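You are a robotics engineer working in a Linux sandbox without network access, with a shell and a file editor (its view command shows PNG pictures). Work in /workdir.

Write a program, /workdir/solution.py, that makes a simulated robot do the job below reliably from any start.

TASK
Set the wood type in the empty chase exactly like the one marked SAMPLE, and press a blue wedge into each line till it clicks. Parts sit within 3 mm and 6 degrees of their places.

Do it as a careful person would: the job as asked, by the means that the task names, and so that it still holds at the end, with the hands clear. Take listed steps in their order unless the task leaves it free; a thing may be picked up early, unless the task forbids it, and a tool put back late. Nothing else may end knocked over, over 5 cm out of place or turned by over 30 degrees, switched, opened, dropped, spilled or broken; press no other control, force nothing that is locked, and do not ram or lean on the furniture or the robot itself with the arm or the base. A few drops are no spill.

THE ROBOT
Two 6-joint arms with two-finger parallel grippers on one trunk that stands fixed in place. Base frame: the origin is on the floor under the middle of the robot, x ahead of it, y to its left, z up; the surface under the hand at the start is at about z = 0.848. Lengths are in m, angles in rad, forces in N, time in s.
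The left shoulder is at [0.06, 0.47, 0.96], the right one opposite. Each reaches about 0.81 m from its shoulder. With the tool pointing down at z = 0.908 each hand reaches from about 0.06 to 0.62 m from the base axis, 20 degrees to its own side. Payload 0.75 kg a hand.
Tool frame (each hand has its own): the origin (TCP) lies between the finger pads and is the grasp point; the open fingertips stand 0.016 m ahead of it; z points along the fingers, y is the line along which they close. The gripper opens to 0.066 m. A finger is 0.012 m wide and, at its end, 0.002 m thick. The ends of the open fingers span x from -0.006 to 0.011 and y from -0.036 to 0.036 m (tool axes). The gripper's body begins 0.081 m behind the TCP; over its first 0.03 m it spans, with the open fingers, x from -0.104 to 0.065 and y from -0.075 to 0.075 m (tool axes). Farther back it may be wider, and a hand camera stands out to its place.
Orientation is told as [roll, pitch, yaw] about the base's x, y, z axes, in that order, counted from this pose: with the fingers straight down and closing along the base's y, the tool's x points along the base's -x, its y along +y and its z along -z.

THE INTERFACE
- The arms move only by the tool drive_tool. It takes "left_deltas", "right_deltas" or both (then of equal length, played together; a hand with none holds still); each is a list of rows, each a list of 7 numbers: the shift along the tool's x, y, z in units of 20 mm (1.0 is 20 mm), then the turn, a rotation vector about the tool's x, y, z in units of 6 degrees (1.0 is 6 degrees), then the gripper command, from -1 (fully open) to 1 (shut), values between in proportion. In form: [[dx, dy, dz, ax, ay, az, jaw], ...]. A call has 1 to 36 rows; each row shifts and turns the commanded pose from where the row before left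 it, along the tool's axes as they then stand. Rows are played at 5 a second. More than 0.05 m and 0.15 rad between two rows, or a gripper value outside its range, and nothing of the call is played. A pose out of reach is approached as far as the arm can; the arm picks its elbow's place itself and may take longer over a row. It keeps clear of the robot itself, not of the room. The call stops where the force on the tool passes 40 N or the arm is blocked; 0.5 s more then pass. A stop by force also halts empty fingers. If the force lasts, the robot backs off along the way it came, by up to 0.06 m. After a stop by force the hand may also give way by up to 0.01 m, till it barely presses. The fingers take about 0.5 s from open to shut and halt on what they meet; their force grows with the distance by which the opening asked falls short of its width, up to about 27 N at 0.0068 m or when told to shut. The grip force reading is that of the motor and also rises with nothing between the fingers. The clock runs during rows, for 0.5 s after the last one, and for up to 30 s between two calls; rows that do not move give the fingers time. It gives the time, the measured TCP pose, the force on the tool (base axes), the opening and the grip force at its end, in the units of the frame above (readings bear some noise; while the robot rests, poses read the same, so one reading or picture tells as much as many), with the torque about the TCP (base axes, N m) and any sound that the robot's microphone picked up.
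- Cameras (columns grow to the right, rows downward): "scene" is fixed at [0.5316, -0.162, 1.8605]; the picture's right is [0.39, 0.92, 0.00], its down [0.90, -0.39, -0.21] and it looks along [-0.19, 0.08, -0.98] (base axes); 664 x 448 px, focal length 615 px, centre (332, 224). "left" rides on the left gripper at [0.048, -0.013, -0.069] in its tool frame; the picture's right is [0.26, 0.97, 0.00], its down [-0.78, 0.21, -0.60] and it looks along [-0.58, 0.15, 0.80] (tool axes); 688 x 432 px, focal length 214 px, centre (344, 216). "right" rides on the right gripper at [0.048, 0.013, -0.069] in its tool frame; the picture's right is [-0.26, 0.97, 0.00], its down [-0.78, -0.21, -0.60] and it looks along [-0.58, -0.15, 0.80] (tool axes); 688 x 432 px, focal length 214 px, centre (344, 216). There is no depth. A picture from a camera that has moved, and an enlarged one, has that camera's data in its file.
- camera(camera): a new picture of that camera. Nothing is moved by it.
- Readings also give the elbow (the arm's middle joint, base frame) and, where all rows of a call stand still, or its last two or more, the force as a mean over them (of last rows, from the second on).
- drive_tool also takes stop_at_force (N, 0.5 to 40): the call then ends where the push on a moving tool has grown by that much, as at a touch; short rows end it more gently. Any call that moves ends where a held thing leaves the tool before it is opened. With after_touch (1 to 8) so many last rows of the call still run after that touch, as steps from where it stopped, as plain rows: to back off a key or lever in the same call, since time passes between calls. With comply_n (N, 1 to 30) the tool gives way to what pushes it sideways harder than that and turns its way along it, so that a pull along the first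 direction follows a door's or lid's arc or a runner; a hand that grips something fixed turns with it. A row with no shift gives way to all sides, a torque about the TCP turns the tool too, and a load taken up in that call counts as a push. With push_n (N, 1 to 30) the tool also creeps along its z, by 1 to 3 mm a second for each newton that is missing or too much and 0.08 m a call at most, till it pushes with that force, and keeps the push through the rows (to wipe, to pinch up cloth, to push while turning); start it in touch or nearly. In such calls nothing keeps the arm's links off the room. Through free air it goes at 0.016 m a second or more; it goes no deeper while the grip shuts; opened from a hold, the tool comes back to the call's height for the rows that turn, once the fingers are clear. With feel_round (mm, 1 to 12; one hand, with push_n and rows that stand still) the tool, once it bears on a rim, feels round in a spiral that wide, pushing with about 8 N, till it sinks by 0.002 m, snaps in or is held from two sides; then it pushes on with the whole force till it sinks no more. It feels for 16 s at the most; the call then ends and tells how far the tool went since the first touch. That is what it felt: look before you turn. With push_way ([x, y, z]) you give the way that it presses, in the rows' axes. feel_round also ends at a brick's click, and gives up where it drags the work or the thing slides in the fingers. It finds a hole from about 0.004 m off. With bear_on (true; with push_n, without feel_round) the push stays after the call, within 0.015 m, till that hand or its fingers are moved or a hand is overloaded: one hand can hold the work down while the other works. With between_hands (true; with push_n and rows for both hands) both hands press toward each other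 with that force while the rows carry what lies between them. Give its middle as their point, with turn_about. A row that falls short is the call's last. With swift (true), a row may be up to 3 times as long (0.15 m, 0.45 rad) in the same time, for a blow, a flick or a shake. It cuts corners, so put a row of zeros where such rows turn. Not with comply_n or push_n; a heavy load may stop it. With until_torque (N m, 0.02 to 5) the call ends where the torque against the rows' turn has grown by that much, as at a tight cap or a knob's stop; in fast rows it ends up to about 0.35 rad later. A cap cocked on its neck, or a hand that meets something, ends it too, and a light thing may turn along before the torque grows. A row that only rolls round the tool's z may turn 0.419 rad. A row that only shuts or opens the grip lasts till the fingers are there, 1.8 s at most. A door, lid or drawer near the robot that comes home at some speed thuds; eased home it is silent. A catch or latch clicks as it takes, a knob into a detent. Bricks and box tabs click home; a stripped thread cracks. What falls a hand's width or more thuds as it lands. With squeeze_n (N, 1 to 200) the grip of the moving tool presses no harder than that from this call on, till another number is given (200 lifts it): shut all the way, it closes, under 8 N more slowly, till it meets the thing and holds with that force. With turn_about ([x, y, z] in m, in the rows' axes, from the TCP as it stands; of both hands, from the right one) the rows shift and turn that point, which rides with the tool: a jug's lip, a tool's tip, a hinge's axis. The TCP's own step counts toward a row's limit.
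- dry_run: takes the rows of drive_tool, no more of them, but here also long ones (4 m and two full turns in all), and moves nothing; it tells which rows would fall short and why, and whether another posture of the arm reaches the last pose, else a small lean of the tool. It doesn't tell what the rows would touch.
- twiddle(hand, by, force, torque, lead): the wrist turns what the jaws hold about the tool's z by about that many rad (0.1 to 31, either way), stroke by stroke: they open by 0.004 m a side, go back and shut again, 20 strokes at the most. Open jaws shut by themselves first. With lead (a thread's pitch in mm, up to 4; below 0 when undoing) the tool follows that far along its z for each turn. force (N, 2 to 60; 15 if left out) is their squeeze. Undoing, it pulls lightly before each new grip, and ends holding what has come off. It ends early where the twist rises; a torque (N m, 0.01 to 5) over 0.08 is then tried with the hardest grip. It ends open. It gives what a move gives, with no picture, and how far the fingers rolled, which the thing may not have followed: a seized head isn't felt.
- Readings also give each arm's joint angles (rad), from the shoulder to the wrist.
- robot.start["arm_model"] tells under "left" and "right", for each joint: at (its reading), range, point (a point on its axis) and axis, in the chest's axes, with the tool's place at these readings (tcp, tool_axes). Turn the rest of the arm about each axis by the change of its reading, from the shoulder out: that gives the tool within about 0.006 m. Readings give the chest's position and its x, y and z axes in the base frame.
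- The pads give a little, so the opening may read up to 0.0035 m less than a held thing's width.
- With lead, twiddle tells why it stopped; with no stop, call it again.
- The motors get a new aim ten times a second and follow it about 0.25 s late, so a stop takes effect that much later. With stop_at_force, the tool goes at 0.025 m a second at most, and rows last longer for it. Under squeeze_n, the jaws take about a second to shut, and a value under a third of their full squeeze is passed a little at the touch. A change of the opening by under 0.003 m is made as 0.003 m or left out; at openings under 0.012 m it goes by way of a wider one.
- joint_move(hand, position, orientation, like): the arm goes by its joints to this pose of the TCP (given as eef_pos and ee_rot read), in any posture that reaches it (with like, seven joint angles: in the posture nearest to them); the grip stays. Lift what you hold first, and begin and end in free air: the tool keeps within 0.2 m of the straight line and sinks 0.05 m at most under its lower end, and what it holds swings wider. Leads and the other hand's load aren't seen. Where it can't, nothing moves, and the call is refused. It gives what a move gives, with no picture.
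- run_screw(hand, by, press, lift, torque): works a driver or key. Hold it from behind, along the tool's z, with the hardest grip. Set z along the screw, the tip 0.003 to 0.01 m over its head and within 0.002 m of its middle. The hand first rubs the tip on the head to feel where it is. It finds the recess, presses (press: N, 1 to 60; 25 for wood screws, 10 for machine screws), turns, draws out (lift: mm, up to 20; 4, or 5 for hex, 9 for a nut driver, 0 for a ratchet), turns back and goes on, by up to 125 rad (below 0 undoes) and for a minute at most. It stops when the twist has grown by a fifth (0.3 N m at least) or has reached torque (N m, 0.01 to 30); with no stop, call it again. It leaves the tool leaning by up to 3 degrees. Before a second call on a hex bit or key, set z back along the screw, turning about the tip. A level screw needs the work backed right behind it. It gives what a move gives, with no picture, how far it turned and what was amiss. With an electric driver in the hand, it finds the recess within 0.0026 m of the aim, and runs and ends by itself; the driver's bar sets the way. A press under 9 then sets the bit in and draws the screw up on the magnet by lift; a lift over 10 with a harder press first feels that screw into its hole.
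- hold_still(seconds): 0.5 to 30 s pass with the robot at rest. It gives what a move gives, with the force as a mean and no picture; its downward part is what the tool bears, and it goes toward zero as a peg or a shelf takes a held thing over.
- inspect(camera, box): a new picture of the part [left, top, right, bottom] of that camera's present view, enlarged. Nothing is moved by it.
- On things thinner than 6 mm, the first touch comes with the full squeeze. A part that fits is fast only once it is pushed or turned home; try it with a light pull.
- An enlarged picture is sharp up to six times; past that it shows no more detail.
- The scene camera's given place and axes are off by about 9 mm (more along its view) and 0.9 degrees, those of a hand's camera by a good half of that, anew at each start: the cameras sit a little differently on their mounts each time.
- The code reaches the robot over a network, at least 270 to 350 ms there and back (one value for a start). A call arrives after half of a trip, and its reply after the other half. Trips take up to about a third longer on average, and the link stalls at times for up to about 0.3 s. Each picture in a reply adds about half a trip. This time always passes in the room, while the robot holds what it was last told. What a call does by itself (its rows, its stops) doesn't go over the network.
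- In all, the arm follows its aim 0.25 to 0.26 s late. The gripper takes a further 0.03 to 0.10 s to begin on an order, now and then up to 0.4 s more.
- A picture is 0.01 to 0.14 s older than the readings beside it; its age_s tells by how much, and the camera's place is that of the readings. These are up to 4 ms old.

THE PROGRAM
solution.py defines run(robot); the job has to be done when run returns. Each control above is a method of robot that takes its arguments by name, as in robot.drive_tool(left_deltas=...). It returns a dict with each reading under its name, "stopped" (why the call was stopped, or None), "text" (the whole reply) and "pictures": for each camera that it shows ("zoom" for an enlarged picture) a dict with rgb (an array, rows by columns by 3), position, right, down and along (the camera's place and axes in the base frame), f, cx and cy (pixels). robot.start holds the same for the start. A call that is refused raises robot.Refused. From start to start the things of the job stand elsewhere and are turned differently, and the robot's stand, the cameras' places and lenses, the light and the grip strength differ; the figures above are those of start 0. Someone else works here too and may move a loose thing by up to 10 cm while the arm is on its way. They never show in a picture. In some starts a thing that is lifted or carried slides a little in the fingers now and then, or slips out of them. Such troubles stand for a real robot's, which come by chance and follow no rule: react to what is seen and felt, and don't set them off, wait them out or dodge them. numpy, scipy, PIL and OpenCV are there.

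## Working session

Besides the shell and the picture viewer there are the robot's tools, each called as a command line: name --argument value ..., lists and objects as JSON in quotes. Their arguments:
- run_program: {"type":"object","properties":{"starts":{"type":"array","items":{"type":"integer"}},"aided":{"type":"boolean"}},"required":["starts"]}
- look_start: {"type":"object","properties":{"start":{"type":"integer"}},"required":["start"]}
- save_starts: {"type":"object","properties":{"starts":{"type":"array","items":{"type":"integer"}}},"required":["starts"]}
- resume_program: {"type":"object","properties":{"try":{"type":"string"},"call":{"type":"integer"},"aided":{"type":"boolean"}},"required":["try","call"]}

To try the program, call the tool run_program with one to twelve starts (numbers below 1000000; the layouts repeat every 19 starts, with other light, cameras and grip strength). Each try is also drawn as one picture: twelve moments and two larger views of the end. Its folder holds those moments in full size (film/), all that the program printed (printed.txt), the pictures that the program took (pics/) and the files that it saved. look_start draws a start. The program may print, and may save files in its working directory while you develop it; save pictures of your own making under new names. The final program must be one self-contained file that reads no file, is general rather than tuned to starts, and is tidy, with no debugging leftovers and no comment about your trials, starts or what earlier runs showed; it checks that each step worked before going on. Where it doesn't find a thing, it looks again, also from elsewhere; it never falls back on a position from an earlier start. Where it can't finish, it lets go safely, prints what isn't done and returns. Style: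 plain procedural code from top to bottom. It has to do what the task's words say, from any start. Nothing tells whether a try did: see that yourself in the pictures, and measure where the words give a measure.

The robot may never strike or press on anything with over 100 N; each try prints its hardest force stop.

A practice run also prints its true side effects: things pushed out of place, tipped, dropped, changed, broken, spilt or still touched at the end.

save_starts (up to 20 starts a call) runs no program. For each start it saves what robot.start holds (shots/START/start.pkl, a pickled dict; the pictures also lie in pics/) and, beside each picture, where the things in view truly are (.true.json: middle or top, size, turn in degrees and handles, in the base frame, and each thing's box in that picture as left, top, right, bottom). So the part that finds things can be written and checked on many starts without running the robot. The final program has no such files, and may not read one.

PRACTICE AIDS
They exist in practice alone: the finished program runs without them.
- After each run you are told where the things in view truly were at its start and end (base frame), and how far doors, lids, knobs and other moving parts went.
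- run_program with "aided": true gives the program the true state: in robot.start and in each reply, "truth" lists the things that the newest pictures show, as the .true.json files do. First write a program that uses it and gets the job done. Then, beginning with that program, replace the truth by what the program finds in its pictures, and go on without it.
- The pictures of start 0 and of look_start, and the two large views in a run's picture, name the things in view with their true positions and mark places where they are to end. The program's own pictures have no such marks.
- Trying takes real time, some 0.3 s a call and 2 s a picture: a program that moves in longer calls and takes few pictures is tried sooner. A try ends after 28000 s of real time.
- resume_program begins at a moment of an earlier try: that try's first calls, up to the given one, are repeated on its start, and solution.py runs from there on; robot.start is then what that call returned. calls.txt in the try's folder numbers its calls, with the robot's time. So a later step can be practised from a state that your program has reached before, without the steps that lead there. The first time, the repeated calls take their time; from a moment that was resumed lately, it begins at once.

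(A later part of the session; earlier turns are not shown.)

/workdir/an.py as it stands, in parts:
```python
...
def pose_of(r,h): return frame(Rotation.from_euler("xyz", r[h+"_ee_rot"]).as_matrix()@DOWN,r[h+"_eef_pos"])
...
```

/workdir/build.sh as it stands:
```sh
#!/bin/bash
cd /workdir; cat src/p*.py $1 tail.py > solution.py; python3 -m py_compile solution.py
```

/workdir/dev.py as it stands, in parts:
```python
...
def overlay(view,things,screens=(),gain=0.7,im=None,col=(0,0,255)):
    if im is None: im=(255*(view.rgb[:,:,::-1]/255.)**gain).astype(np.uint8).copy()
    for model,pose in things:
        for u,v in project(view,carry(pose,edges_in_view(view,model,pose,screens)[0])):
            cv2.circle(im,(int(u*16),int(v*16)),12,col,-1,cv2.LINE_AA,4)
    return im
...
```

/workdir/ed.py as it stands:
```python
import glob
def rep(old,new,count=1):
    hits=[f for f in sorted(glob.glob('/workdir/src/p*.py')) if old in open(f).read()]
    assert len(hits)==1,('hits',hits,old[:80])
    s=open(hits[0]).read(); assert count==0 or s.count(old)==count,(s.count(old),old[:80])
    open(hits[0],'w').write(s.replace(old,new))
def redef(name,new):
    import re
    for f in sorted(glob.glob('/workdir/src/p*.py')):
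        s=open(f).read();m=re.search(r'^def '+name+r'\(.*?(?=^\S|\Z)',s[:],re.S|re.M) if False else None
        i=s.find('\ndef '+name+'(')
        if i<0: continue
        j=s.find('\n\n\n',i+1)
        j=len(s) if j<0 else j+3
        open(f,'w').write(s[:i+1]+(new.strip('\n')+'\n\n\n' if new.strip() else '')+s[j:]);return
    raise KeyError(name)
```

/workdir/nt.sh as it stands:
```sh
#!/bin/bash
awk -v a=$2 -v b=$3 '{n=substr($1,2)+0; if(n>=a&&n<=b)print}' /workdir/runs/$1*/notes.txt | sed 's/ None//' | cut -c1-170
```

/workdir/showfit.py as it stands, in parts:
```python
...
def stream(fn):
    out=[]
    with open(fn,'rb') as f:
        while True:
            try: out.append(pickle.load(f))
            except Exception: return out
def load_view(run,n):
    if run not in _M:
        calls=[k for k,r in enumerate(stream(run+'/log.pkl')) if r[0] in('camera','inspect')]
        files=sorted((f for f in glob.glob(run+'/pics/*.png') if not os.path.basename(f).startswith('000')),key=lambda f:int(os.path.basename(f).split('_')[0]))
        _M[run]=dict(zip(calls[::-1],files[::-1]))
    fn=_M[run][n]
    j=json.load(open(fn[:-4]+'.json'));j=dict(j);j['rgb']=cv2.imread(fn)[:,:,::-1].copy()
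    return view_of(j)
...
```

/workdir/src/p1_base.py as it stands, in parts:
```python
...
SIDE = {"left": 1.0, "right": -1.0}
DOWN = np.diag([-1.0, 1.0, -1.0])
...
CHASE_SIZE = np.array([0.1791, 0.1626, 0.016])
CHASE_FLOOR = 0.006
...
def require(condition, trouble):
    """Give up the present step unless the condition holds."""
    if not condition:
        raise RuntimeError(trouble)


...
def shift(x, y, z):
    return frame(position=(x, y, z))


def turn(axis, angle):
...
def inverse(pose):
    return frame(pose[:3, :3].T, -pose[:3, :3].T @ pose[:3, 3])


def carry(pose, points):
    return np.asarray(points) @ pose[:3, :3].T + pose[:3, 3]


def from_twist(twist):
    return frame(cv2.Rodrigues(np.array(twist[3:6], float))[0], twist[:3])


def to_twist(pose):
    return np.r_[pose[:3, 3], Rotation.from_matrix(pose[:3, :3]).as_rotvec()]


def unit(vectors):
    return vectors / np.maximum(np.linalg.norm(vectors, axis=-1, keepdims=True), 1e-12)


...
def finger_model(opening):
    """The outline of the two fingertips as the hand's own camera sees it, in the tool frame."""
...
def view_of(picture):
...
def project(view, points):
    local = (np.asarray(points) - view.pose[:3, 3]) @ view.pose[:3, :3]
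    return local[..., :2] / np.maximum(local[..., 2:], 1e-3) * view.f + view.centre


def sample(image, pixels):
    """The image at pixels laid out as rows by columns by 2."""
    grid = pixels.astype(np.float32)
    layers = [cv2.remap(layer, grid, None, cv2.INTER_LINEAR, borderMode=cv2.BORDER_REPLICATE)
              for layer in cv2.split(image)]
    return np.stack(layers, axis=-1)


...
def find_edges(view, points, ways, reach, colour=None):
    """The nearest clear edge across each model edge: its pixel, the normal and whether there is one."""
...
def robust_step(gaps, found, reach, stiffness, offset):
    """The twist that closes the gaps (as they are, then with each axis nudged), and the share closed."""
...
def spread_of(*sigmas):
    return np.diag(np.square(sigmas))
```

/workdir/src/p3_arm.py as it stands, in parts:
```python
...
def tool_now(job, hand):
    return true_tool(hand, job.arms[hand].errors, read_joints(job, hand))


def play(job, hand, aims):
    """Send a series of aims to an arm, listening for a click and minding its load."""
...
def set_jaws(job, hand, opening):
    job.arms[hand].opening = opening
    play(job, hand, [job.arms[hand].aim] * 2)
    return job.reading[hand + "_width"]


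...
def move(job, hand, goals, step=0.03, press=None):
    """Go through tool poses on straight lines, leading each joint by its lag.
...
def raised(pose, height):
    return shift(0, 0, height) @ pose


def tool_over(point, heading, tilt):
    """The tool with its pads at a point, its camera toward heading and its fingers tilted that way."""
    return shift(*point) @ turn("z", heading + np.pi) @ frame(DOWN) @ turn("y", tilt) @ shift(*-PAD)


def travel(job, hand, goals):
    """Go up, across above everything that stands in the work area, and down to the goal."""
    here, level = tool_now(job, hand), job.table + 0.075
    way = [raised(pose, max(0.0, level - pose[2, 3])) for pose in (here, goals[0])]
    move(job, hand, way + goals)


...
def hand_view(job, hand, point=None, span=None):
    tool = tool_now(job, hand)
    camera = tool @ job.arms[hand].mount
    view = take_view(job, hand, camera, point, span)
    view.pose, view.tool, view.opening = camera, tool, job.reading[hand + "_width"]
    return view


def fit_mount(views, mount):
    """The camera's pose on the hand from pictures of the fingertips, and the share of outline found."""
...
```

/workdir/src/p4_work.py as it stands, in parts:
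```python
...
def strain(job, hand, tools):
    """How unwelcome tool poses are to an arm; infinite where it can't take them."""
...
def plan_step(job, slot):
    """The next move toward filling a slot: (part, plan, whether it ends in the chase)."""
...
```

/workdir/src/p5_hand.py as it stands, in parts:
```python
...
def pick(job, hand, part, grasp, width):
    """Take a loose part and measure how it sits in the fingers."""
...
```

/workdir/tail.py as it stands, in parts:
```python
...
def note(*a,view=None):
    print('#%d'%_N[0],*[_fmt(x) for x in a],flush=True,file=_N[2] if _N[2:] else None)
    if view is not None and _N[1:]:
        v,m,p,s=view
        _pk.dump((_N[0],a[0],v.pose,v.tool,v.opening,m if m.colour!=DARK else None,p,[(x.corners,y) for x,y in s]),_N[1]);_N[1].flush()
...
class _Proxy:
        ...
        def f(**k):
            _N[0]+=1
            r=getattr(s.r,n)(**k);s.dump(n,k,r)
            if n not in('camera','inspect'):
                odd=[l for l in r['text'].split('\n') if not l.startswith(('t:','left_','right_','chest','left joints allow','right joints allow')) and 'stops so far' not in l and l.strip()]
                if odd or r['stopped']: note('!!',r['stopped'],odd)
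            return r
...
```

```bash
cd /workdir && ./nt.sh 014_start8 440 467 | grep -v check; echo; ./nt.sh 014_start11 0 20 | grep mount; ./nt.sh 014_start11 62 235 | grep -vE "check|identify|survey"
```

```text
#443 seat [9.4 -0.8 1.5 5.1 1.1 -1.1] (-11.80 -4.70 -1.20)
#444 seat [-1.2 -0.2 -0.8 2.0 4.2 -2.8] (2.20 2.80 5.30)
#449 chase [468.8 -200.5 852.4] -94.32 1.00
#450 survey 7 missing 0
#450 STEP right 28.57 [521.6 -27.3] [414.2 -233.8] cost 2.00 tilt 35.00 True
#452 sight right 28.57 blur 2.29 [0.9 0.1 -0.3 -4.2 -1.6 -0.2] 0.93
#457 at grasp [-0.5 0.1 1.0 3.8 0.3 -2.1]
#458 shut 28.80 30.00 32.00
#460 held right 28.57 [0.3 -0.3 -0.5 -0.6 -40.8 2.8] 0.91 0.91
#462 sight right 179.10 blur 2.35 [0.2 1.0 0.2 1.0 0.4 0.5] 0.95
#463 held right 28.57 [0.8 0.0 -1.2 -0.5 -28.7 3.0] 0.91 0.91
#463 SETBACK a part sits badly in the fingers
#466 chase [468.8 -200.5 852.4] -94.32 1.00
#467 survey 6 missing 0
#467 SETBACK there is no place to put a part down

#6 mount left [4.0 5.0 -9.1 2.3 3.2 -1.0] 1.00
#13 mount right [-0.3 -2.2 -0.3 -0.3 0.4 -14.7] 0.71
#62 STEP left 26.97 [514.9 100.9] [347.2 84.5] cost 0.28 tilt 15.00 False
#64 sight left 26.97 blur 16.45 [-4.9 -3.5 8.2 17.0 4.4 31.3] 0.98
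#66 sight left 26.97 blur 3.75 [1.1 1.2 -1.8 -12.5 18.2 7.2] 0.91
#68 at grasp [0.4 0.2 1.6 5.2 0.2 1.0]
#69 shut 28.80 30.00 32.30
#71 held left 26.97 [-0.0 0.2 -1.8 -1.0 25.8 3.2] 0.90 0.90
#73 held left 26.97 [-0.0 0.2 0.1 -1.5 3.1 4.7] 0.92 0.92
#75 put 3.00 [0.3 -0.7 -1.5 4.6 -4.1 -3.3] (1.40 -3.20 5.10)
#76 put 7.00 [1.6 0.4 -2.1 5.8 -11.1 -1.1] (-0.60 0.90 8.50)
#81 chase [475.0 -220.4 840.6] -80.74 1.00
#83 STEP right 26.97 [345.4 83.8] [536.3 -273.4] cost 0.09 tilt 20.00 True
#85 sight right 26.97 blur 16.11 [8.7 -2.3 -0.4 0.7 -12.9 42.7] 0.96
#87 sight right 26.97 blur 3.83 [-3.0 -1.0 -0.2 13.1 -19.5 19.3] 0.97
#94 at grasp [-0.1 -0.4 0.7 -0.3 -0.6 2.2]
#95 shut 28.80 30.00 32.20
#97 held right 26.97 [0.5 -1.9 -0.7 -1.9 -30.2 0.6] 0.83 0.83
#99 sight right 179.10 blur 4.83 [-4.2 1.2 0.9 -29.6 1.7 4.9] 0.94
#100 held right 26.97 [-0.2 -1.9 -0.1 5.7 -9.3 -0.1] 0.90 0.90
#106 seat [8.7 0.2 7.9 6.2 10.8 -3.5] (-16.30 -5.30 5.40)
#106 RETRY
#109 sight right 179.10 blur 2.24 [-0.3 -1.7 -0.5 -18.6 -6.5 -1.3] 0.95
#110 held right 26.97 [-0.1 -2.0 0.3 5.2 6.7 -0.6] 0.90 0.90
#114 seat [8.2 -1.6 11.0 15.1 4.2 -4.3] (-10.90 -4.30 10.30)
#114 RETRY
#117 sight right 179.10 blur 2.11 [0.1 -2.1 -0.2 -9.5 -4.2 -14.4] 0.94
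#118 held right 26.97 [0.1 -2.0 0.3 3.1 24.0 -0.5] 0.89 0.89
#123 seat [7.7 -0.4 7.2 9.7 6.0 -7.5] (-15.30 -5.20 6.10)
#123 RETRY
#124 SETBACK a part did not go into its line
#127 chase [471.7 -221.1 840.6] -81.99 1.00
#130 held right 26.97 [0.1 -2.0 -0.3 5.9 1.0 -0.7] 0.79 0.79
#132 put 3.00 [-1.4 2.8 0.8 8.2 7.8 -4.9] (11.20 12.60 11.30)
#137 chase [471.6 -221.2 840.6] -82.00 1.00
#139 STEP right 26.97 [349.1 86.4] [531.8 -275.6] cost 0.22 tilt 20.00 True
#141 sight right 26.97 blur 2.44 [0.7 0.7 1.4 1.7 -1.5 7.5] 0.87
#143 at grasp [-0.2 -0.4 0.4 0.8 0.2 1.6]
#144 shut 28.80 30.00 31.80
#146 held right 26.97 [0.8 -2.0 -0.8 4.9 -11.5 -1.9] 0.89 0.89
#148 sight right 179.10 blur 2.19 [-0.8 1.7 -0.7 -4.6 0.2 5.3] 0.94
#149 held right 26.97 [-0.0 -2.0 -0.1 5.8 3.6 -1.2] 0.89 0.89
#154 seat [8.5 -1.1 7.8 11.6 5.6 -4.4] (-16.90 -4.70 5.40)
#154 RETRY
#157 sight right 179.10 blur 2.10 [-0.2 0.4 -0.2 -6.9 -1.2 6.9] 0.94
#158 held right 26.97 [0.3 -2.0 -0.0 2.9 6.3 6.0] 0.82 0.82
#162 seat [7.6 -0.4 7.4 5.5 4.3 -6.1] (-18.00 -6.60 6.40)
#162 RETRY
#165 sight right 179.10 blur 2.08 [0.3 -0.3 -0.6 -6.7 -2.3 3.8] 0.94
#166 held right 26.97 [-0.2 -2.0 -0.2 5.3 -11.7 -0.5] 0.89 0.89
#170 seat [7.9 -2.4 11.4 22.8 6.3 -0.2] (-16.20 -4.60 7.20)
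#170 RETRY
#171 SETBACK a part did not go into its line
#174 chase [471.0 -221.3 840.6] -82.23 1.00
#177 held right 26.97 [-0.1 -1.1 0.3 -0.4 1.0 -5.2] 0.83 0.83
#179 put 3.00 [-1.3 1.5 0.9 4.6 8.5 0.7] (-4.00 -4.50 2.70)
#184 chase [471.0 -221.3 840.6] -82.23 1.00
#186 STEP right 26.97 [348.2 86.0] [531.0 -276.0] cost 0.23 tilt 20.00 True
#188 sight right 26.97 blur 2.31 [1.0 -0.0 0.1 -0.2 -2.0 6.2] 0.94
#191 at grasp [0.7 0.2 -2.1 -0.6 2.2 1.6]
#192 shut 28.80 30.00 31.70
#194 held right 26.97 [1.0 -2.0 -1.0 0.0 -16.2 -1.7] 0.88 0.88
#196 sight right 179.10 blur 2.16 [-0.6 0.5 -0.4 -5.2 -0.5 3.5] 0.93
#197 held right 26.97 [-0.0 -1.3 -0.0 -0.5 -2.1 -2.0] 0.85 0.85
#201 seat [8.0 -1.1 6.0 7.0 4.0 0.0] (-16.70 -3.80 4.60)
#202 seat [6.1 -0.7 5.8 10.9 13.6 14.6] (-3.80 2.00 10.10)
#203 seat [6.0 -0.8 5.7 12.7 19.5 14.8] (-0.60 4.50 14.00)
#209 chase [470.1 -221.7 840.6] -82.61 1.00
#209 UNSOUND [-5.2 1.0 -0.0 -0.0 -0.0 -5.3] 26.97 0.96
#213 STEP right 26.97 [529.5 -271.6] [529.7 -276.8] cost 0.00 tilt 15.00 True
#215 sight right 26.97 blur 2.13 [0.8 1.1 -3.6 -1.9 -20.9 5.7] 0.82
#220 SETBACK the hand did not get to its place
#223 chase [470.1 -221.7 840.6] -82.61 1.00
#224 DOUBT 26.97 0.00 0.00
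#227 STEP right 26.97 [529.5 -271.6] [529.7 -276.8] cost 0.00 tilt 15.00 True
#229 sight right 26.97 blur 2.08 [-1.1 0.3 1.9 -0.7 -6.9 7.8] 0.94
```

```bash
cd /workdir && grep -h mount runs/01*/notes.txt | sort -k3,3 | cut -c1-80 | uniq | awk '{print $3,$4,$5,$6,$7,$8,$9,$10}' | column -c 200; cat > t9.py <<'E'
exec(open('/workdir/an.py').read())
def mount_views(run,hand):
    L=stream(run+'/log.pkl');start=L[0][2];ks=[k for k,r in enumerate(L[:30]) if r[1].get('camera')==hand][:2];vs=[]
    p=dict(start['pictures'][hand],rgb=np.zeros((8,8,3),np.uint8));mount=inverse(pose_of(start,hand))@view_of(p).pose
    for k in ks:
        v=load_view(run,k);v.opening=L[k-1][2][hand+'_width'];vs.append(v)
    return vs,mount
if __name__=='__main__':
    vs,mount=mount_views('/workdir/runs/014_start11','right')
    m,s=fit_mount(vs,mount);print(to_twist(inverse(mount)@m)*1e3,s);ims=[]
    for v in vs:
        v.pose=m;im=overlay(v,[],gain=0.6)
        for u,w in project(v,finger_model(v.opening)[:,0]): cv2.circle(im,(int(u),int(w)),1,(0,0,255),-1)
        ims.append(im)
    cv2.imwrite('v/f.png',np.hstack(ims))
E
python3 t9.py
```

```text
[ -0.35  -2.2   -0.26  -0.31   0.44 -14.74] 0.7052238805970149bash: column: command not found
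```

View /workdir/v/f.png

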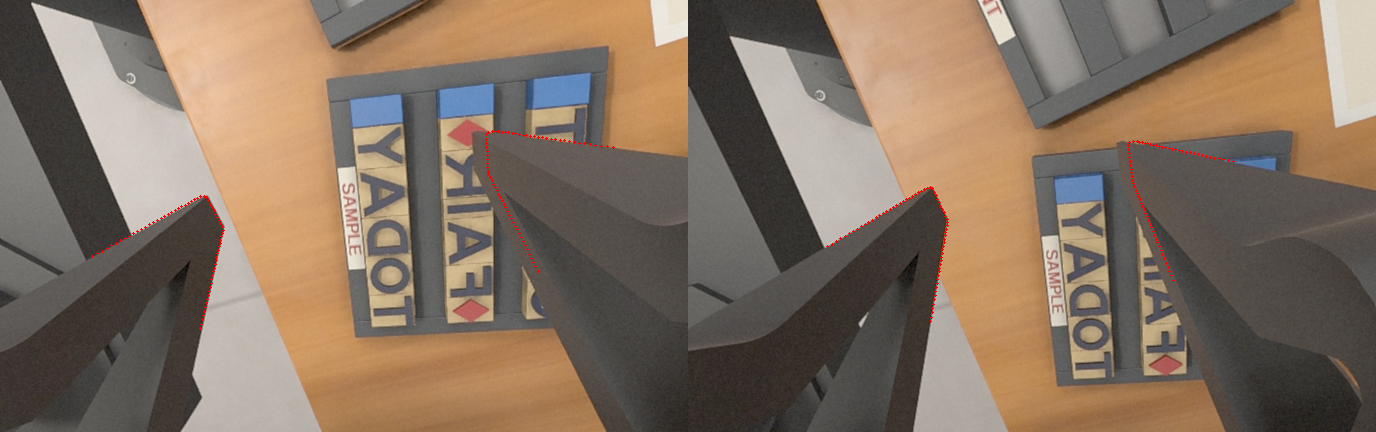

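```bash
cd /workdir && grep mount runs/01[0-4]*/notes.txt | sed 's/runs\///;s/\/notes.txt//' | sort -k3,3 -s | cut -c1-90
```

```text
010_start1:#6 mount left [4.7 1.7 4.0 -3.4 2.2 -4.5] 1.00
010_start2:#6 mount left [0.3 3.2 -16.0 0.6 3.5 -5.1] 1.00
010_start3:#6 mount left [-1.0 -2.9 0.2 -4.7 -2.5 5.6] 1.00
010_start4:#6 mount left [4.4 2.1 -1.4 -1.1 -0.0 -4.9] 1.00
010_start5:#6 mount left [2.3 -2.9 19.6 -1.1 -0.7 -1.0] 0.25
010_start5:#9 mount left [2.4 -2.9 19.7 -0.9 -0.9 -0.5] 0.25
010_start5:#12 mount left [2.3 -2.3 19.1 -0.9 -0.4 -1.2] 0.26
010_start5:#15 mount left [2.3 -3.1 19.9 -1.1 -0.6 -0.5] 0.25
010_start5:#18 mount left [2.3 -3.1 19.9 -1.1 -0.5 -0.7] 0.25
010_start6:#6 mount left [1.7 3.9 -1.6 -3.6 2.1 -0.3] 1.00
013_start1:#6 mount left [4.7 1.7 4.0 -3.4 2.2 -4.6] 1.00
013_start2:#6 mount left [0.3 3.1 -16.0 0.4 3.6 -5.2] 1.00
013_start3:#6 mount left [-1.0 -2.9 0.2 -4.8 -2.5 5.6] 1.00
013_start7:#6 mount left [2.6 2.5 -0.4 6.9 -0.9 6.0] 0.99
013_start8:#6 mount left [4.2 1.2 -9.2 -5.1 0.2 6.2] 1.00
013_start9:#6 mount left [-4.3 -1.1 -7.7 1.5 3.2 7.5] 1.00
014_start1:#6 mount left [4.7 1.7 4.0 -3.4 2.2 -4.5] 1.00
014_start11:#6 mount left [4.0 5.0 -9.1 2.3 3.2 -1.0] 1.00
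014_start12:#6 mount left [-1.2 1.3 -1.8 -0.3 3.7 -0.3] 0.99
014_start13:#6 mount left [4.1 -4.2 2.3 2.3 1.2 0.4] 0.99
014_start14:#6 mount left [5.1 -6.3 -8.4 1.9 0.0 -4.4] 1.00
014_start15:#6 mount left [-0.2 2.4 0.8 2.6 5.7 0.2] 1.00
014_start7:#6 mount left [2.6 2.5 -0.4 6.9 -0.9 6.0] 0.99
014_start8:#6 mount left [4.2 1.2 -9.2 -5.1 0.2 6.2] 1.00
010_start1:#13 mount right [-2.3 -3.2 3.5 1.1 1.5 4.8] 1.00
010_start2:#13 mount right [-3.8 0.3 13.7 -0.1 -0.5 2.1] 0.47
010_start2:#16 mount right [-3.9 0.5 13.4 -0.5 0.2 1.0] 0.47
010_start2:#19 mount right [-3.4 2.8 11.3 1.0 -3.2 4.3] 0.99
010_start3:#13 mount right [1.9 -8.3 5.9 -1.1 -1.3 0.7] 0.34
010_start3:#16 mount right [1.9 -8.5 6.2 -0.5 -1.4 1.6] 0.35
010_start3:#19 mount right [2.0 -7.0 4.6 -0.4 -1.4 1.3] 0.34
010_start3:#22 mount right [3.5 -1.6 -6.8 -4.3 1.5 -4.2] 0.99
010_start4:#13 mount right [-12.1 1.3 -12.3 -0.9 -0.3 1.8] 0.99
010_start5:#25 mount right [-0.4 4.4 -1.1 -1.6 -1.1 -0.4] 1.00
010_start6:#13 mount right [6.3 -1.8 -4.7 -0.1 2.5 -7.2] 0.99
013_start1:#13 mount right [-2.2 -3.2 3.5 0.9 1.2 4.6] 1.00
013_start2:#13 mount right [-3.8 0.3 13.7 -0.0 -0.5 2.1] 0.47
013_start2:#16 mount right [-3.9 0.3 13.5 -0.4 0.2 1.0] 0.47
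013_start2:#19 mount right [-3.4 2.8 11.3 0.8 -3.2 4.4] 0.98
013_start3:#13 mount right [1.9 -8.6 6.2 -1.0 -1.4 1.0] 0.34
013_start3:#16 mount right [1.8 -8.5 6.2 -0.6 -1.4 1.7] 0.35
013_start3:#19 mount right [1.9 -7.6 5.2 -0.6 -1.3 0.6] 0.33
013_start3:#22 mount right [3.5 -1.6 -6.8 -4.2 1.4 -4.2] 0.99
013_start7:#13 mount right [-6.3 2.9 0.1 -4.1 -0.2 -11.0] 0.96
013_start8:#13 mount right [-3.5 -3.3 -8.1 0.7 -0.1 2.3] 1.00
013_start9:#13 mount right [-1.8 -2.3 -8.1 -4.8 1.4 0.7] 0.99
014_start1:#13 mount right [-2.3 -3.2 3.5 1.0 1.3 4.6] 1.00
014_start11:#13 mount right [-0.3 -2.2 -0.3 -0.3 0.4 -14.7] 0.71
014_start12:#13 mount right [-3.7 2.1 -4.2 1.9 -3.7 2.8] 0.99
014_start13:#13 mount right [-2.9 -2.0 5.5 -3.6 -2.8 0.0] 0.99
014_start14:#13 mount right [-1.0 -2.7 -5.3 -0.3 0.2 6.1] 0.93
014_start15:#13 mount right [-2.5 -0.6 -3.0 -0.8 -0.1 -0.4] 0.46
014_start15:#16 mount right [-2.3 1.3 -5.3 -4.3 -0.2 -0.5] 0.99
014_start7:#13 mount right [-6.3 2.9 0.1 -4.3 -0.1 -10.9] 0.96
014_start8:#13 mount right [-3.4 -3.3 -8.1 0.5 -0.4 2.2] 0.99
```

```bash
cd /workdir && cat > /tmp/a.py <<'E'
__name__='x';exec(open('/workdir/t9.py').read())
ims=[]
for run,h in (('010_start5','left'),('013_start2','right'),('013_start3','right')):
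    vs,mount=mount_views('/workdir/runs/'+run,h)
    m,s=fit_mount(vs,mount);print(to_twist(inverse(mount)@m)*1e3,s,[v.opening for v in vs]);row=[]
    for v in vs:
        v.pose=m;im=overlay(v,[],gain=0.6)
        for u,w in project(v,finger_model(v.opening)[:,0]): cv2.circle(im,(int(u),int(w)),1,(0,0,255),-1)
        row.append(im)
    ims.append(np.vstack(row))
cv2.imwrite('v/f.png',cv2.resize(np.hstack(ims),None,fx=.7,fy=.7,interpolation=cv2.INTER_AREA))
E
python3 /tmp/a.py
```

```text
[ 2.33 -2.9  19.64 -1.05 -0.71 -0.97] 0.25 [0.066, 0.046]
[-3.85  0.26 13.71 -0.05 -0.48  2.13] 0.4664179104477612 [0.0659, 0.0461]
[ 1.86 -8.59  6.15 -0.99 -1.36  1.02] 0.3358208955223881 [0.0661, 0.0458]
```

View /workdir/v/f.png

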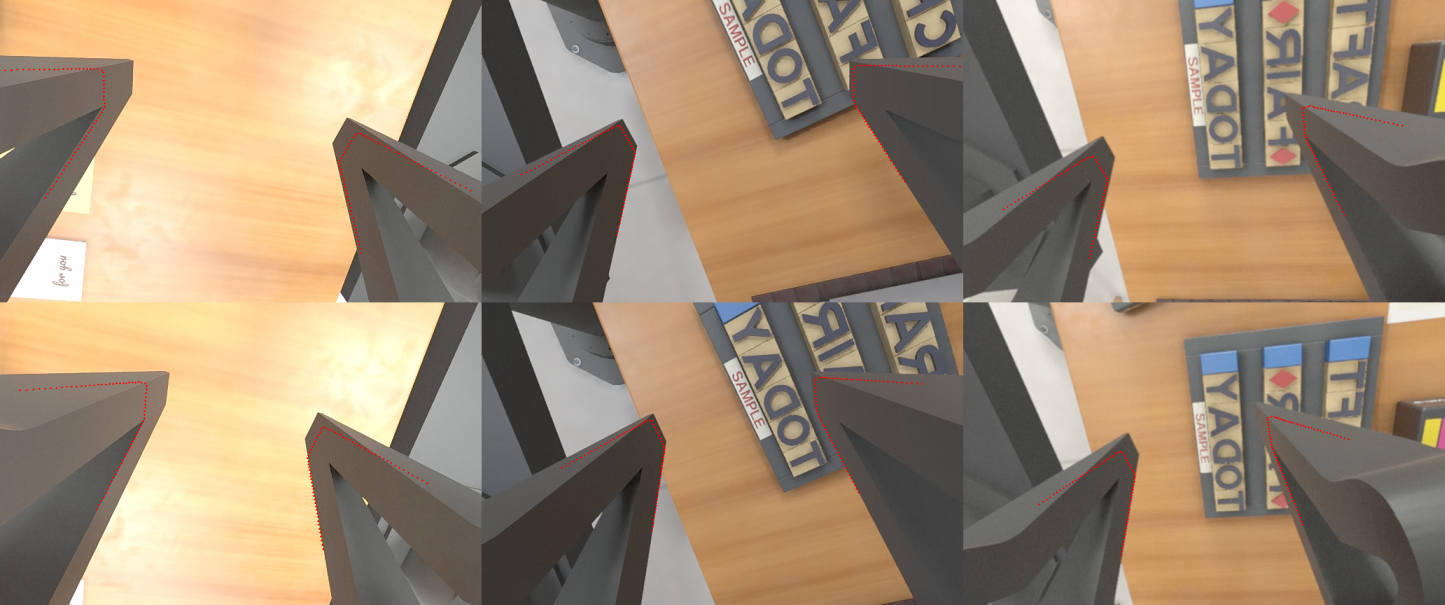

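```bash
cd /workdir && python3 - <<'E'
from ed import *
redef('fit_mount','''
def guess_mounts(views, mount):
    """A few places round the given one from which the fingertips' outline would fall on edges."""
    across_view = np.arange(-0.018, 0.0181, 0.0012)
    offsets = np.stack(np.meshgrid(across_view, across_view, 1.8 * across_view), axis=-1).reshape(-1, 3) @ mount[:3, :3].T
    score = -20 * np.sum(offsets ** 2, axis=1)
    for view in views:
        view.pose = mount
        points, ways = finger_model(view.opening)[::2].transpose(1, 0, 2)
        across = unit(project(view, points + 1e-4 * ways) - project(view, points))[:, ::-1] * [-1, 1]
        tones, pixels = cv2.GaussianBlur(view.tones, (0, 0), 2.0), project(view, points - offsets[:, None])
        rise = sample(tones, pixels - 4 * across) - sample(tones, pixels + 4 * across)
        score += np.maximum(np.tanh(0.7 * rise.max(axis=2)), -0.5 * np.tanh(rise.min(axis=2))).mean(axis=1)
    guesses = []
    for _ in range(4):
        guesses.append(shift(*offsets[score.argmax()]) @ mount)
        score[np.linalg.norm(offsets - offsets[score.argmax()], axis=1) < 0.003] = -np.inf
    return guesses


def fit_mount(views, mount, fitted):
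    """Draw a guess of the camera's pose on the hand onto the fingertips. Also gives the share of outline found."""
    stiffness = np.linalg.inv(spread_of(0.006, 0.006, 0.009, 0.003, 0.003, 0.003))
    for reach in (8, 6, 4, 3, 2):
        gaps, found = [], []
        for view in views:
            view.pose = fitted
            points, ways = finger_model(view.opening).transpose(1, 0, 2)
            pixels, across, clear = find_edges(view, points, ways, reach)
            moved = [carry(fitted @ from_twist(-nudge) @ inverse(fitted), points)
                     for nudge in np.vstack([np.zeros(6), 1e-5 * np.eye(6)])]
            gaps.append(np.sum((project(view, moved) - pixels) * across, axis=2))
            found.append(clear)
        step, share = robust_step(np.hstack(gaps), np.hstack(found), reach, stiffness, to_twist(inverse(mount) @ fitted))
        fitted = fitted @ from_twist(step)
    return fitted, share
''')
redef('calibrate','''
def calibrate(job, hand):
    """Find where the hand's camera sits by looking at the fingertips over the table."""
    arm, views, fits = job.arms[hand], [], [(None, 0.0)]
    for k in range(7):
        arm.opening = (0.064, 0.046)[k % 2]
        point = (0.42 + 0.03 * job.setbacks, SIDE[hand] * (0.08 + 0.05 * k), 1.03)
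        move(job, hand, [tool_over(point, -SIDE[hand] * np.pi / 2, 0.3)], 0.04)
        set_jaws(job, hand, arm.opening)
        views.append(hand_view(job, hand, carry(tool_now(job, hand), [0.003, 0, 0]), 0.09))
        if k > 0:
            fits += [fit_mount(views[-2:], arm.mount, guess) for guess in guess_mounts(views[-2:], arm.mount)]
        mount, share = max(fits, key=lambda fit: fit[1])
        if share > 0.95:
            break
    note("mount", hand, to_twist(inverse(arm.mount) @ mount) * 1e3, share)
    require(share > 0.8, "a hand camera does not show its fingertips")
    arm.mount, arm.calibrated = mount, True
''')
E
cat > /tmp/a.py <<'E'
__name__='x';exec(open('/workdir/t9.py').read())
seen=set()
for run in sorted(glob.glob('/workdir/runs/01[034]*'))+sorted(glob.glob('/workdir/runs/009*')):
  if run.split('_')[-1] in seen: continue
  seen.add(run.split('_')[-1])
  for h in SIDE:
    vs,mount=mount_views(run,h);t=time.time()
    fits=[fit_mount(vs,mount,g) for g in guess_mounts(vs,mount)];m,s=max(fits,key=lambda f:f[1]);print(run[14:],h,to_twist(inverse(mount)@m)*1e3,np.array([f[1] for f in fits]),'%.1f'%(time.time()-t))
E
python3 /tmp/a.py
```

```text
010_start1 left [ 4.65  1.72  3.99 -3.38  2.19 -4.53] [1.   1.   0.51 1.  ] 0.7
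010_start1 right [-2.27 -3.19  3.5   1.1   1.52  4.76] [1.   1.   0.66 0.6 ] 0.6
010_start2 left [  0.35   3.17 -15.99   0.61   3.5   -5.12] [1.   1.   1.   0.76] 0.7
010_start2 right [-3.39  2.83 11.4   1.71 -2.96  4.65] [0.99 0.99 0.42 0.51] 0.8
010_start3 left [-1.04 -2.95  0.18 -4.74 -2.53  5.64] [1.   1.   1.   0.51] 0.7
010_start3 right [ 3.53 -1.21 -7.04 -1.55  1.39 -3.46] [0.96 0.96 0.69 0.55] 0.7
010_start4 left [ 4.4   2.13 -1.36 -1.13 -0.01 -4.95] [1.   1.   1.   0.61] 0.7
010_start4 right [-12.12   1.3  -12.34  -0.92  -0.31   1.85] [0.99 0.99 0.99 0.54] 0.7
010_start5 left [-0.32  3.74  7.13 -2.31  4.58 -8.48] [1.   1.   0.58 1.  ] 0.6
010_start5 right [-0.38  4.38 -1.05 -1.62 -1.16 -0.43] [1.   0.99 0.61 1.  ] 0.7
010_start6 left [ 1.69  3.88 -1.61 -3.65  2.1  -0.25] [1.   1.   1.   0.61] 0.7
010_start6 right [ 6.34 -1.79 -4.66 -0.03  2.52 -7.22] [0.99 0.99 0.99 0.56] 0.6
013_start7 left [ 2.62  2.46 -0.36  6.92 -0.88  6.  ] [0.99 0.99 0.48 0.99] 0.7
013_start7 right [ -6.26   2.9    0.09  -4.1   -0.17 -10.99] [0.96 0.96 0.66 0.53] 0.7
013_start8 left [ 4.18  1.16 -9.24 -5.07  0.29  6.18] [1.   1.   1.   0.51] 0.7
013_start8 right [-3.46 -3.27 -8.12  0.65 -0.08  2.31] [1.   1.   0.8  0.53] 0.7
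013_start9 left [-4.25 -1.08 -7.75  1.55  3.21  7.47] [1. 1. 1. 1.] 0.7
013_start9 right [-1.78 -2.25 -8.06 -4.82  1.35  0.67] [0.99 0.99 0.65 0.68] 0.8
014_start11 left [ 4.01  5.01 -9.13  2.25  3.2  -0.99] [1.  1.  1.  0.6] 0.7
014_start11 right [ 1.18 -0.59 -5.54  4.33  0.05 -1.33] [0.98 0.98 0.5  0.47] 0.7
014_start12 left [-1.2   1.31 -1.83 -0.35  3.71 -0.32] [0.99 0.99 0.66 0.99] 0.8
014_start12 right [-3.73  2.1  -4.2   1.95 -3.77  2.84] [0.99 0.99 0.99 0.56] 0.7
014_start13 left [ 4.13 -4.21  2.31  2.31  1.21  0.43] [0.99 0.99 0.99 0.51] 0.7
014_start13 right [-2.92 -2.05  5.47 -3.69 -2.76  0.02] [0.99 0.99 0.6  0.5 ] 0.7
014_start14 left [ 5.06 -6.28 -8.42  1.93  0.   -4.43] [1.   1.   1.   0.62] 0.6
014_start14 right [-0.96 -2.65 -5.32 -0.29  0.23  6.06] [0.93 0.66 0.92 0.37] 0.7
014_start15 left [-0.23  2.43  0.85  2.62  5.61  0.24] [0.99 1.   1.   0.63] 0.6
014_start15 right [-2.24  1.31 -5.2  -3.93 -0.89 -0.58] [0.99 0.99 0.54 0.99] 0.6
009_start0 left [-5.36 -1.96 -2.35 -2.38 -0.43  3.21] [1. 1. 1. 1.] 0.7
009_start0 right [ 0.45  4.73  1.27  0.24 -1.42 -1.2 ] [0.97 0.97 0.6  0.56] 0.7
009_start10 left [-8.02 -7.08  0.43 -0.03 -0.19 -2.58] [1.   1.   1.   0.64] 0.6
009_start10 right [-1.65 -2.31  3.58 -1.99 -2.78  2.58] [0.99 0.99 0.53 0.51] 0.6
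```

```bash
cd /workdir && python3 - <<'E'
from ed import *
rep("SIDE[hand] * (0.08 + 0.05 * k)","SIDE[hand] * (0.42 - 0.05 * k)")
E
./nt.sh 014_start13 536 566 | grep -v check; cat > x1.py <<'E'

def rd(job,h): return np.array(job.reading[h+'_eef_pos'])*1e3
def pattern(job,hand,tag):
    arm=job.arms[hand];P=arm.aim
    play(job,hand,[shift(0.03,0.03*SIDE[hand],0.06)@P,P,P,P]);note('RESULT',tag,rd(job,hand),np.degrees(job.reading[hand+'_ee_rot']))
def take_step(job,slot):
    part, (cost, hand, grasp, width, goal), final = plan_step(job, slot)
    arm=job.arms[hand];P=arm.aim.copy()
    pattern(job,hand,'known aim')
    def jm():
        job.reading=job.robot.joint_move(hand=hand,position=list(map(float,P[:3,3])),orientation=list(map(float,Rotation.from_matrix(P[:3,:3]@DOWN).as_euler('xyz'))),like=list(job.reading[hand+'_joint angles']));arm.aim=P
        note('RESULT jm',rd(job,hand),P[:3,3]*1e3)
    play(job,hand,[shift(0.02,-0.02,0.02)@P]);jm();pattern(job,hand,'after joint_move')
    pick(job,hand,part,grasp,width)
    T=tool_now(job,hand)
    job.reading=job.robot.drive_tool(**{hand+'_deltas':[[0,0,0,0,0,0,1.0]]*8},squeeze_n=1.0)
    x=unit(T[:3,0]*[1,1,0])
    spot=job.chase@shift(0,0,CHASE_FLOOR+0.003)@turn('z',np.pi/2)
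    spot=min((spot,spot@turn('z',np.pi)),key=lambda s:strain(job,hand,s@arm.grasp))
    travel(job,hand,[spot@arm.grasp]);T=tool_now(job,hand);x=unit(T[:3,0]*[1,1,0])
    note('RESULT before',rd(job,hand),arm.aim[:3,3]*1e3)
    try: move(job,hand,[shift(*(-0.05*x))@T],0.004,press=0.0)
    except RuntimeError as e: note('RESULT stop',str(e),job.reading['text'])
    note('RESULT after',rd(job,hand),arm.aim[:3,3]*1e3)
    arm.load=None
    play(job,hand,[raised(arm.aim,0.1),P]);pattern(job,hand,'after slip')
    jm();pattern(job,hand,'after joint_move')
    job.setbacks=100;raise RuntimeError('end')
E
./build.sh x1.py
```

```text
#536 sight right 179.10 blur 2.09 [-0.4 -0.3 -0.2 -0.7 5.6 -2.6] 0.99
#539 press 0 [-0.2 0.4 0.9] (0.60 -0.40 6.40)
#540 press 2 [0.7 0.9 0.4] (6.70 3.10 14.10)
#541 press 4 [-0.5 0.2 0.0] (1.70 -0.10 12.30)
#542 press 6 [-0.9 0.0 -0.1] (2.00 2.10 15.20)
#543 press 8 [-0.9 -0.2 -0.2] (1.00 0.60 19.60)
#544 press 10 [-0.3 -1.5 -0.2] (4.30 1.60 21.00)
#545 press 12 [-0.3 -1.5 -0.2] (5.10 1.20 23.20)
#546 press 14 [-0.2 -1.6 -0.3] (5.80 0.80 27.40)
#547 press 16 [-0.1 -1.5 -0.4] (-4.50 -3.70 27.30)
#548 press 18 [-0.1 -1.5 -0.4] (-1.00 -2.90 31.10)
#549 press 20 [-0.1 -1.5 -0.4] (1.50 -0.50 35.30)
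#550 press 22 [-0.1 -1.6 -0.4] (2.70 -0.30 37.40)
#551 SETBACK a wedge did not click
#554 chase [374.6 -230.5 876.3] -101.98 1.00
#555 survey 2 missing 0
#557 sight right 179.10 blur 2.07 [-0.0 -0.0 0.1 -0.9 4.0 -1.9] 0.99
#560 press 0 [0.3 0.2 0.6] (3.80 2.20 8.40)
#561 press 2 [0.5 -0.1 0.6] (1.80 1.10 9.50)
#562 press 4 [-0.0 -0.4 0.2] (-0.10 -1.40 11.30)
#563 press 6 [-0.1 -0.3 0.2] (0.80 0.20 14.50)
#564 !! (heard: snap)
#564 press 8 [-0.6 -0.5 -0.7] (5.30 2.70 16.70)
```

run_program --starts '[1]'

```text
start 1: the program ran to its end; ended at 116 s after 86 calls; force stops 0; side effects: ty craft0 is still touched; picture: runs/015_start1/film.png
truly, at the start (base frame, m): empty type chase middle [0.41, -0.261, 0.86], turned 167.0 degrees; letter c block middle [0.491, 0.025, 0.867], turned -88.0 degrees; letter r block middle [0.38, 0.022, 0.867], turned -88.0 degrees; letter a block middle [0.489, 0.133, 0.867], turned -88.0 degrees; letter f block middle [0.436, 0.023, 0.867], turned -88.0 degrees; letter t block middle [0.377, 0.13, 0.867], turned -88.0 degrees; diamond ornament block middle [0.437, -0.031, 0.867], turned -88.0 degrees; letter f block middle [0.325, -0.034, 0.867], turned -88.0 degrees; letter a block middle [0.49, 0.079, 0.867], turned -88.0 degrees; letter i block middle [0.382, -0.086, 0.867], turned -88.0 degrees; letter r block middle [0.433, 0.131, 0.867], turned -88.0 degrees; diamond ornament block middle [0.378, 0.076, 0.867], turned -88.0 degrees; letter t block middle [0.438, -0.085, 0.867], turned -88.0 degrees; letter o block middle [0.494, -0.083, 0.867], turned -88.0 degrees; letter d block middle [0.327, -0.088, 0.867], turned -88.0 degrees; letter a block middle [0.322, 0.074, 0.867], turned -88.0 degrees
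truly, at the end (base frame, m): empty type chase middle [0.41, -0.261, 0.86], turned 167.0 degrees; letter c block middle [0.293, 0.582, 1.02], turned -99.0 degrees; letter r block middle [0.397, 0.058, 0.867], turned -95.0 degrees; letter a block middle [0.518, 0.155, 0.867], turned -95.0 degrees; letter f block middle [0.453, 0.052, 0.867], turned -95.0 degrees; letter t block middle [0.407, 0.165, 0.867], turned -95.0 degrees; diamond ornament block middle [0.448, -0.001, 0.867], turned -96.0 degrees; letter f block middle [0.337, 0.009, 0.867], turned -95.0 degrees; letter a block middle [0.513, 0.101, 0.867], turned -95.0 degrees; letter i block middle [0.388, -0.05, 0.867], turned -95.0 degrees; letter r block middle [0.462, 0.16, 0.867], turned -95.0 degrees; diamond ornament block middle [0.402, 0.111, 0.867], turned -95.0 degrees; letter t block middle [0.443, -0.055, 0.867], turned -96.0 degrees; letter o block middle [0.498, -0.061, 0.867], turned -95.0 degrees; letter d block middle [0.332, -0.044, 0.867], turned -95.0 degrees; letter a block middle [0.346, 0.117, 0.867], turned -95.0 degrees
```

```bash
cd /workdir && grep -vE "glyph|identify" runs/015_start1/notes.txt | cut -c1-300
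```

```text
#6 mount left [4.7 1.7 4.0 -3.5 2.1 -4.5] 1.00
#13 mount right [-2.2 -3.2 3.5 0.6 1.1 4.7] 0.98
#42 chase [419.6 -252.2 836.6] 166.36 1.00
#62 survey 19 missing 0
#63 RESULT known aim [295.6 585.0 1029.7] [0.3 0.3 89.6]
#65 RESULT jm [298.2 583.8 1030.5] [296.2 584.7 1035.6]
#66 RESULT after joint_move [298.2 587.6 1029.2] [0.9 -0.9 89.8]
#68 sight left 27.18 blur 16.31 [10.6 -19.5 22.6 -34.4 -10.8 78.7] 0.97
#70 sight left 27.18 blur 3.75 [-1.7 1.1 -0.4 -16.9 -17.3 28.7] 0.98
#76 at grasp [-1.1 1.3 1.1 -4.9 -3.1 -1.4]
#77 shut 28.90 30.00 33.00
#79 held left 27.18 [0.2 -0.1 -0.3 0.4 30.2 -2.9] 0.96 0.96
#81 RESULT before [337.2 -128.2 875.7] [336.9 -129.5 879.4]
#82 RESULT after [348.6 -82.1 879.2] [354.5 -82.2 907.8]
#84 RESULT after slip [298.4 584.9 1028.7] [0.9 -1.2 89.9]
#85 RESULT jm [297.7 584.7 1029.5] [296.2 584.7 1035.6]
#86 RESULT after joint_move [296.3 586.7 1029.6] [0.9 -1.1 89.8]
#86 SETBACK end
#86 cpu 21.13
```

```bash
cd /workdir && cat > x1.py <<'E'

def rd(job,h): return np.array(job.reading[h+'_eef_pos'])*1e3
def pattern(job,hand,tag):
    arm=job.arms[hand];P=arm.aim
    play(job,hand,[shift(0.03,0.03*SIDE[hand],0.06)@P@turn('x',.1)@turn('y',.1),P,P,P]);note('RESULT',tag,rd(job,hand),np.degrees(job.reading[hand+'_ee_rot']))
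def take_step(job,slot):
    part, (cost, hand, grasp, width, goal), final = plan_step(job, job.lines[0][4])
    arm=job.arms[hand];P=arm.aim.copy()
    pattern(job,hand,'known aim');pattern(job,hand,'known aim')
    job.reading=job.robot.drive_tool(**{hand+'_deltas':[[0,0,0.1,0,0,0,-1.0],[0,0,-0.1,0,0,0,-1.0]]},squeeze_n=1.0)
    pick(job,hand,part,raised(grasp,0.004),width)
    spot=job.chase@shift(0,0,CHASE_FLOOR+0.002)@turn('z',np.pi/2)
    spot=min((spot,spot@turn('z',np.pi)),key=lambda s:strain(job,hand,s@arm.grasp))
    travel(job,hand,[spot@arm.grasp]);T=tool_now(job,hand);x=unit(T[:3,0]*[1,1,0])
    note('RESULT before',hand,rd(job,hand),arm.aim[:3,3]*1e3)
    try: move(job,hand,[shift(*(-0.04*x))@T,raised(T,0.05),raised(T,0.1)],0.006,press=0.0)
    except RuntimeError as e: note('RESULT stop',str(e),job.reading['text'])
    note('RESULT after',rd(job,hand),arm.aim[:3,3]*1e3)
    arm.load=None
    play(job,hand,[raised(arm.aim,0.06),P]);pattern(job,hand,'after slip');pattern(job,hand,'after slip')
    job.setbacks=100;raise RuntimeError('end')
E
./build.sh x1.py
```

```text
(no output)
```

run_program --starts '[1]'

```text
start 1: the program ran to its end; ended at 104 s after 79 calls; force stops 0; side effects: ty today0 is still touched; picture: runs/016_start1/film.png
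truly, at the start (base frame, m): empty type chase middle [0.41, -0.261, 0.86], turned 167.0 degrees; letter c block middle [0.491, 0.025, 0.867], turned -88.0 degrees; letter r block middle [0.38, 0.022, 0.867], turned -88.0 degrees; letter a block middle [0.489, 0.133, 0.867], turned -88.0 degrees; letter f block middle [0.436, 0.023, 0.867], turned -88.0 degrees; letter t block middle [0.377, 0.13, 0.867], turned -88.0 degrees; diamond ornament block middle [0.437, -0.031, 0.867], turned -88.0 degrees; letter f block middle [0.325, -0.034, 0.867], turned -88.0 degrees; letter a block middle [0.49, 0.079, 0.867], turned -88.0 degrees; letter i block middle [0.382, -0.086, 0.867], turned -88.0 degrees; letter r block middle [0.433, 0.131, 0.867], turned -88.0 degrees; diamond ornament block middle [0.378, 0.076, 0.867], turned -88.0 degrees; letter t block middle [0.438, -0.085, 0.867], turned -88.0 degrees; letter o block middle [0.494, -0.083, 0.867], turned -88.0 degrees; letter d block middle [0.327, -0.088, 0.867], turned -88.0 degrees; letter a block middle [0.322, 0.074, 0.867], turned -88.0 degrees
truly, at the end (base frame, m): empty type chase middle [0.41, -0.261, 0.86], turned 167.0 degrees; letter c block middle [0.491, 0.025, 0.867], turned -88.0 degrees; letter r block middle [0.38, 0.022, 0.867], turned -88.0 degrees; letter a block middle [0.489, 0.133, 0.867], turned -88.0 degrees; letter f block middle [0.436, 0.023, 0.867], turned -88.0 degrees; letter t block middle [0.377, 0.13, 0.867], turned -88.0 degrees; diamond ornament block middle [0.437, -0.031, 0.867], turned -88.0 degrees; letter f block middle [0.325, -0.034, 0.867], turned -88.0 degrees; letter a block middle [0.49, 0.079, 0.867], turned -88.0 degrees; letter i block middle [0.382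, -0.086, 0.867], turned -88.0 degrees; letter r block middle [0.433, 0.131, 0.867], turned -88.0 degrees; diamond ornament block middle [0.378, 0.076, 0.867], turned -88.0 degrees; letter t block middle [0.12, -0.208, 1.016], turned -48.0 degrees; letter o block middle [0.494, -0.083, 0.867], turned -88.0 degrees; letter d block middle [0.327, -0.088, 0.867], turned -88.0 degrees; letter a block middle [0.322, 0.074, 0.867], turned -88.0 degrees
```

```bash
cd /workdir && grep -vE "glyph|identify" runs/016_start1/notes.txt | cut -c1-300
```

```text
#6 mount left [4.7 1.7 4.0 -3.5 2.1 -4.5] 1.00
#13 mount right [-2.2 -3.2 3.5 1.0 1.2 4.6] 0.97
#42 chase [419.6 -252.2 836.6] 166.36 1.00
#62 survey 19 missing 0
#63 RESULT known aim [123.6 -221.4 1035.5] [2.2 -0.2 -54.0]
#64 RESULT known aim [123.3 -219.7 1036.1] [2.1 -0.3 -53.9]
#67 sight right 24.55 blur 16.26 [5.6 -14.4 17.8 12.4 79.1 -25.1] 0.92
#69 sight right 24.55 blur 3.73 [-2.3 1.8 2.7 -1.7 -15.0 -20.9] 0.87
#71 at grasp [0.3 -0.7 -0.3 -3.6 1.2 -4.2]
#72 shut 29.90 30.00 2.10
#74 held right 24.55 [-1.0 -0.2 -0.1 -0.0 -53.5 -0.8] 0.90 0.90
#75 RESULT before right [405.0 -267.5 894.1] [404.6 -268.7 885.2]
#76 RESULT after [404.4 -266.7 996.2] [404.9 -266.5 1008.1]
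#78 RESULT after slip [123.9 -221.5 1037.0] [2.0 -0.2 -54.0]
#79 RESULT after slip [126.3 -220.7 1036.1] [2.1 -0.1 -53.8]
#79 SETBACK end
#79 cpu 21.10
```

```bash
cd /workdir && python3 - <<'E'
s=open('x1.py').read()
s=s.replace("raised(grasp,0.004)","shift(-0.008*np.sign(grasp[0,0]),0,-0.009)@grasp")
a=s.index("    spot=job.chase@");b=s.index("    travel(")
s=s[:a]+"""    spots=[job.chase@shift(sx*CHASE_SIZE[0]/2,sy*CHASE_SIZE[1]/2,0.001)@turn('z',np.arctan2(sy,sx))@shift(0.022,0,0)@turn('z',np.pi*(grasp[0,0]<0)) for sx in(-1,1) for sy in(-1,1)]
    spot=max(spots,key=lambda s:s[0,3]+s[1,3]);note('RESULT',spot[:3,3]*1e3,strain(job,hand,spot@arm.grasp))
"""+s[b:]
s=s.replace("[shift(*(-0.04*x))@T,raised(T,0.05),raised(T,0.1)]","[shift(*(-0.024*x))@T,raised(shift(*(-0.024*x))@T,0.05),raised(T,0.1)]")
open('x1.py','w').write(s)
E
./build.sh x1.py
```

```text
(no output)
```

run_program --starts '[1]'

```text
start 1: the program ran to its end; ended at 112 s after 83 calls; force stops 0; side effects: ty today0 is still touched; picture: runs/017_start1/film.png
truly, at the start (base frame, m): empty type chase middle [0.41, -0.261, 0.86], turned 167.0 degrees; letter c block middle [0.491, 0.025, 0.867], turned -88.0 degrees; letter r block middle [0.38, 0.022, 0.867], turned -88.0 degrees; letter a block middle [0.489, 0.133, 0.867], turned -88.0 degrees; letter f block middle [0.436, 0.023, 0.867], turned -88.0 degrees; letter t block middle [0.377, 0.13, 0.867], turned -88.0 degrees; diamond ornament block middle [0.437, -0.031, 0.867], turned -88.0 degrees; letter f block middle [0.325, -0.034, 0.867], turned -88.0 degrees; letter a block middle [0.49, 0.079, 0.867], turned -88.0 degrees; letter i block middle [0.382, -0.086, 0.867], turned -88.0 degrees; letter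 r block middle [0.433, 0.131, 0.867], turned -88.0 degrees; diamond ornament block middle [0.378, 0.076, 0.867], turned -88.0 degrees; letter t block middle [0.438, -0.085, 0.867], turned -88.0 degrees; letter o block middle [0.494, -0.083, 0.867], turned -88.0 degrees; letter d block middle [0.327, -0.088, 0.867], turned -88.0 degrees; letter a block middle [0.322, 0.074, 0.867], turned -88.0 degrees
truly, at the end (base frame, m): empty type chase middle [0.41, -0.261, 0.86], turned 167.0 degrees; letter c block middle [0.491, 0.025, 0.867], turned -88.0 degrees; letter r block middle [0.38, 0.022, 0.867], turned -88.0 degrees; letter a block middle [0.489, 0.133, 0.867], turned -88.0 degrees; letter f block middle [0.436, 0.023, 0.867], turned -88.0 degrees; letter t block middle [0.377, 0.13, 0.867], turned -88.0 degrees; diamond ornament block middle [0.437, -0.031, 0.867], turned -88.0 degrees; letter f block middle [0.325, -0.034, 0.867], turned -88.0 degrees; letter a block middle [0.49, 0.079, 0.867], turned -88.0 degrees; letter i block middle [0.383, -0.086, 0.867], turned -88.0 degrees; letter r block middle [0.433, 0.131, 0.867], turned -88.0 degrees; diamond ornament block middle [0.378, 0.076, 0.867], turned -88.0 degrees; letter t block middle [0.47, -0.215, 1.151], turned -151.0 degrees; letter o block middle [0.494, -0.083, 0.867], turned -88.0 degrees; letter d block middle [0.327, -0.088, 0.867], turned -88.0 degrees; letter a block middle [0.322, 0.074, 0.867], turned -88.0 degrees
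```

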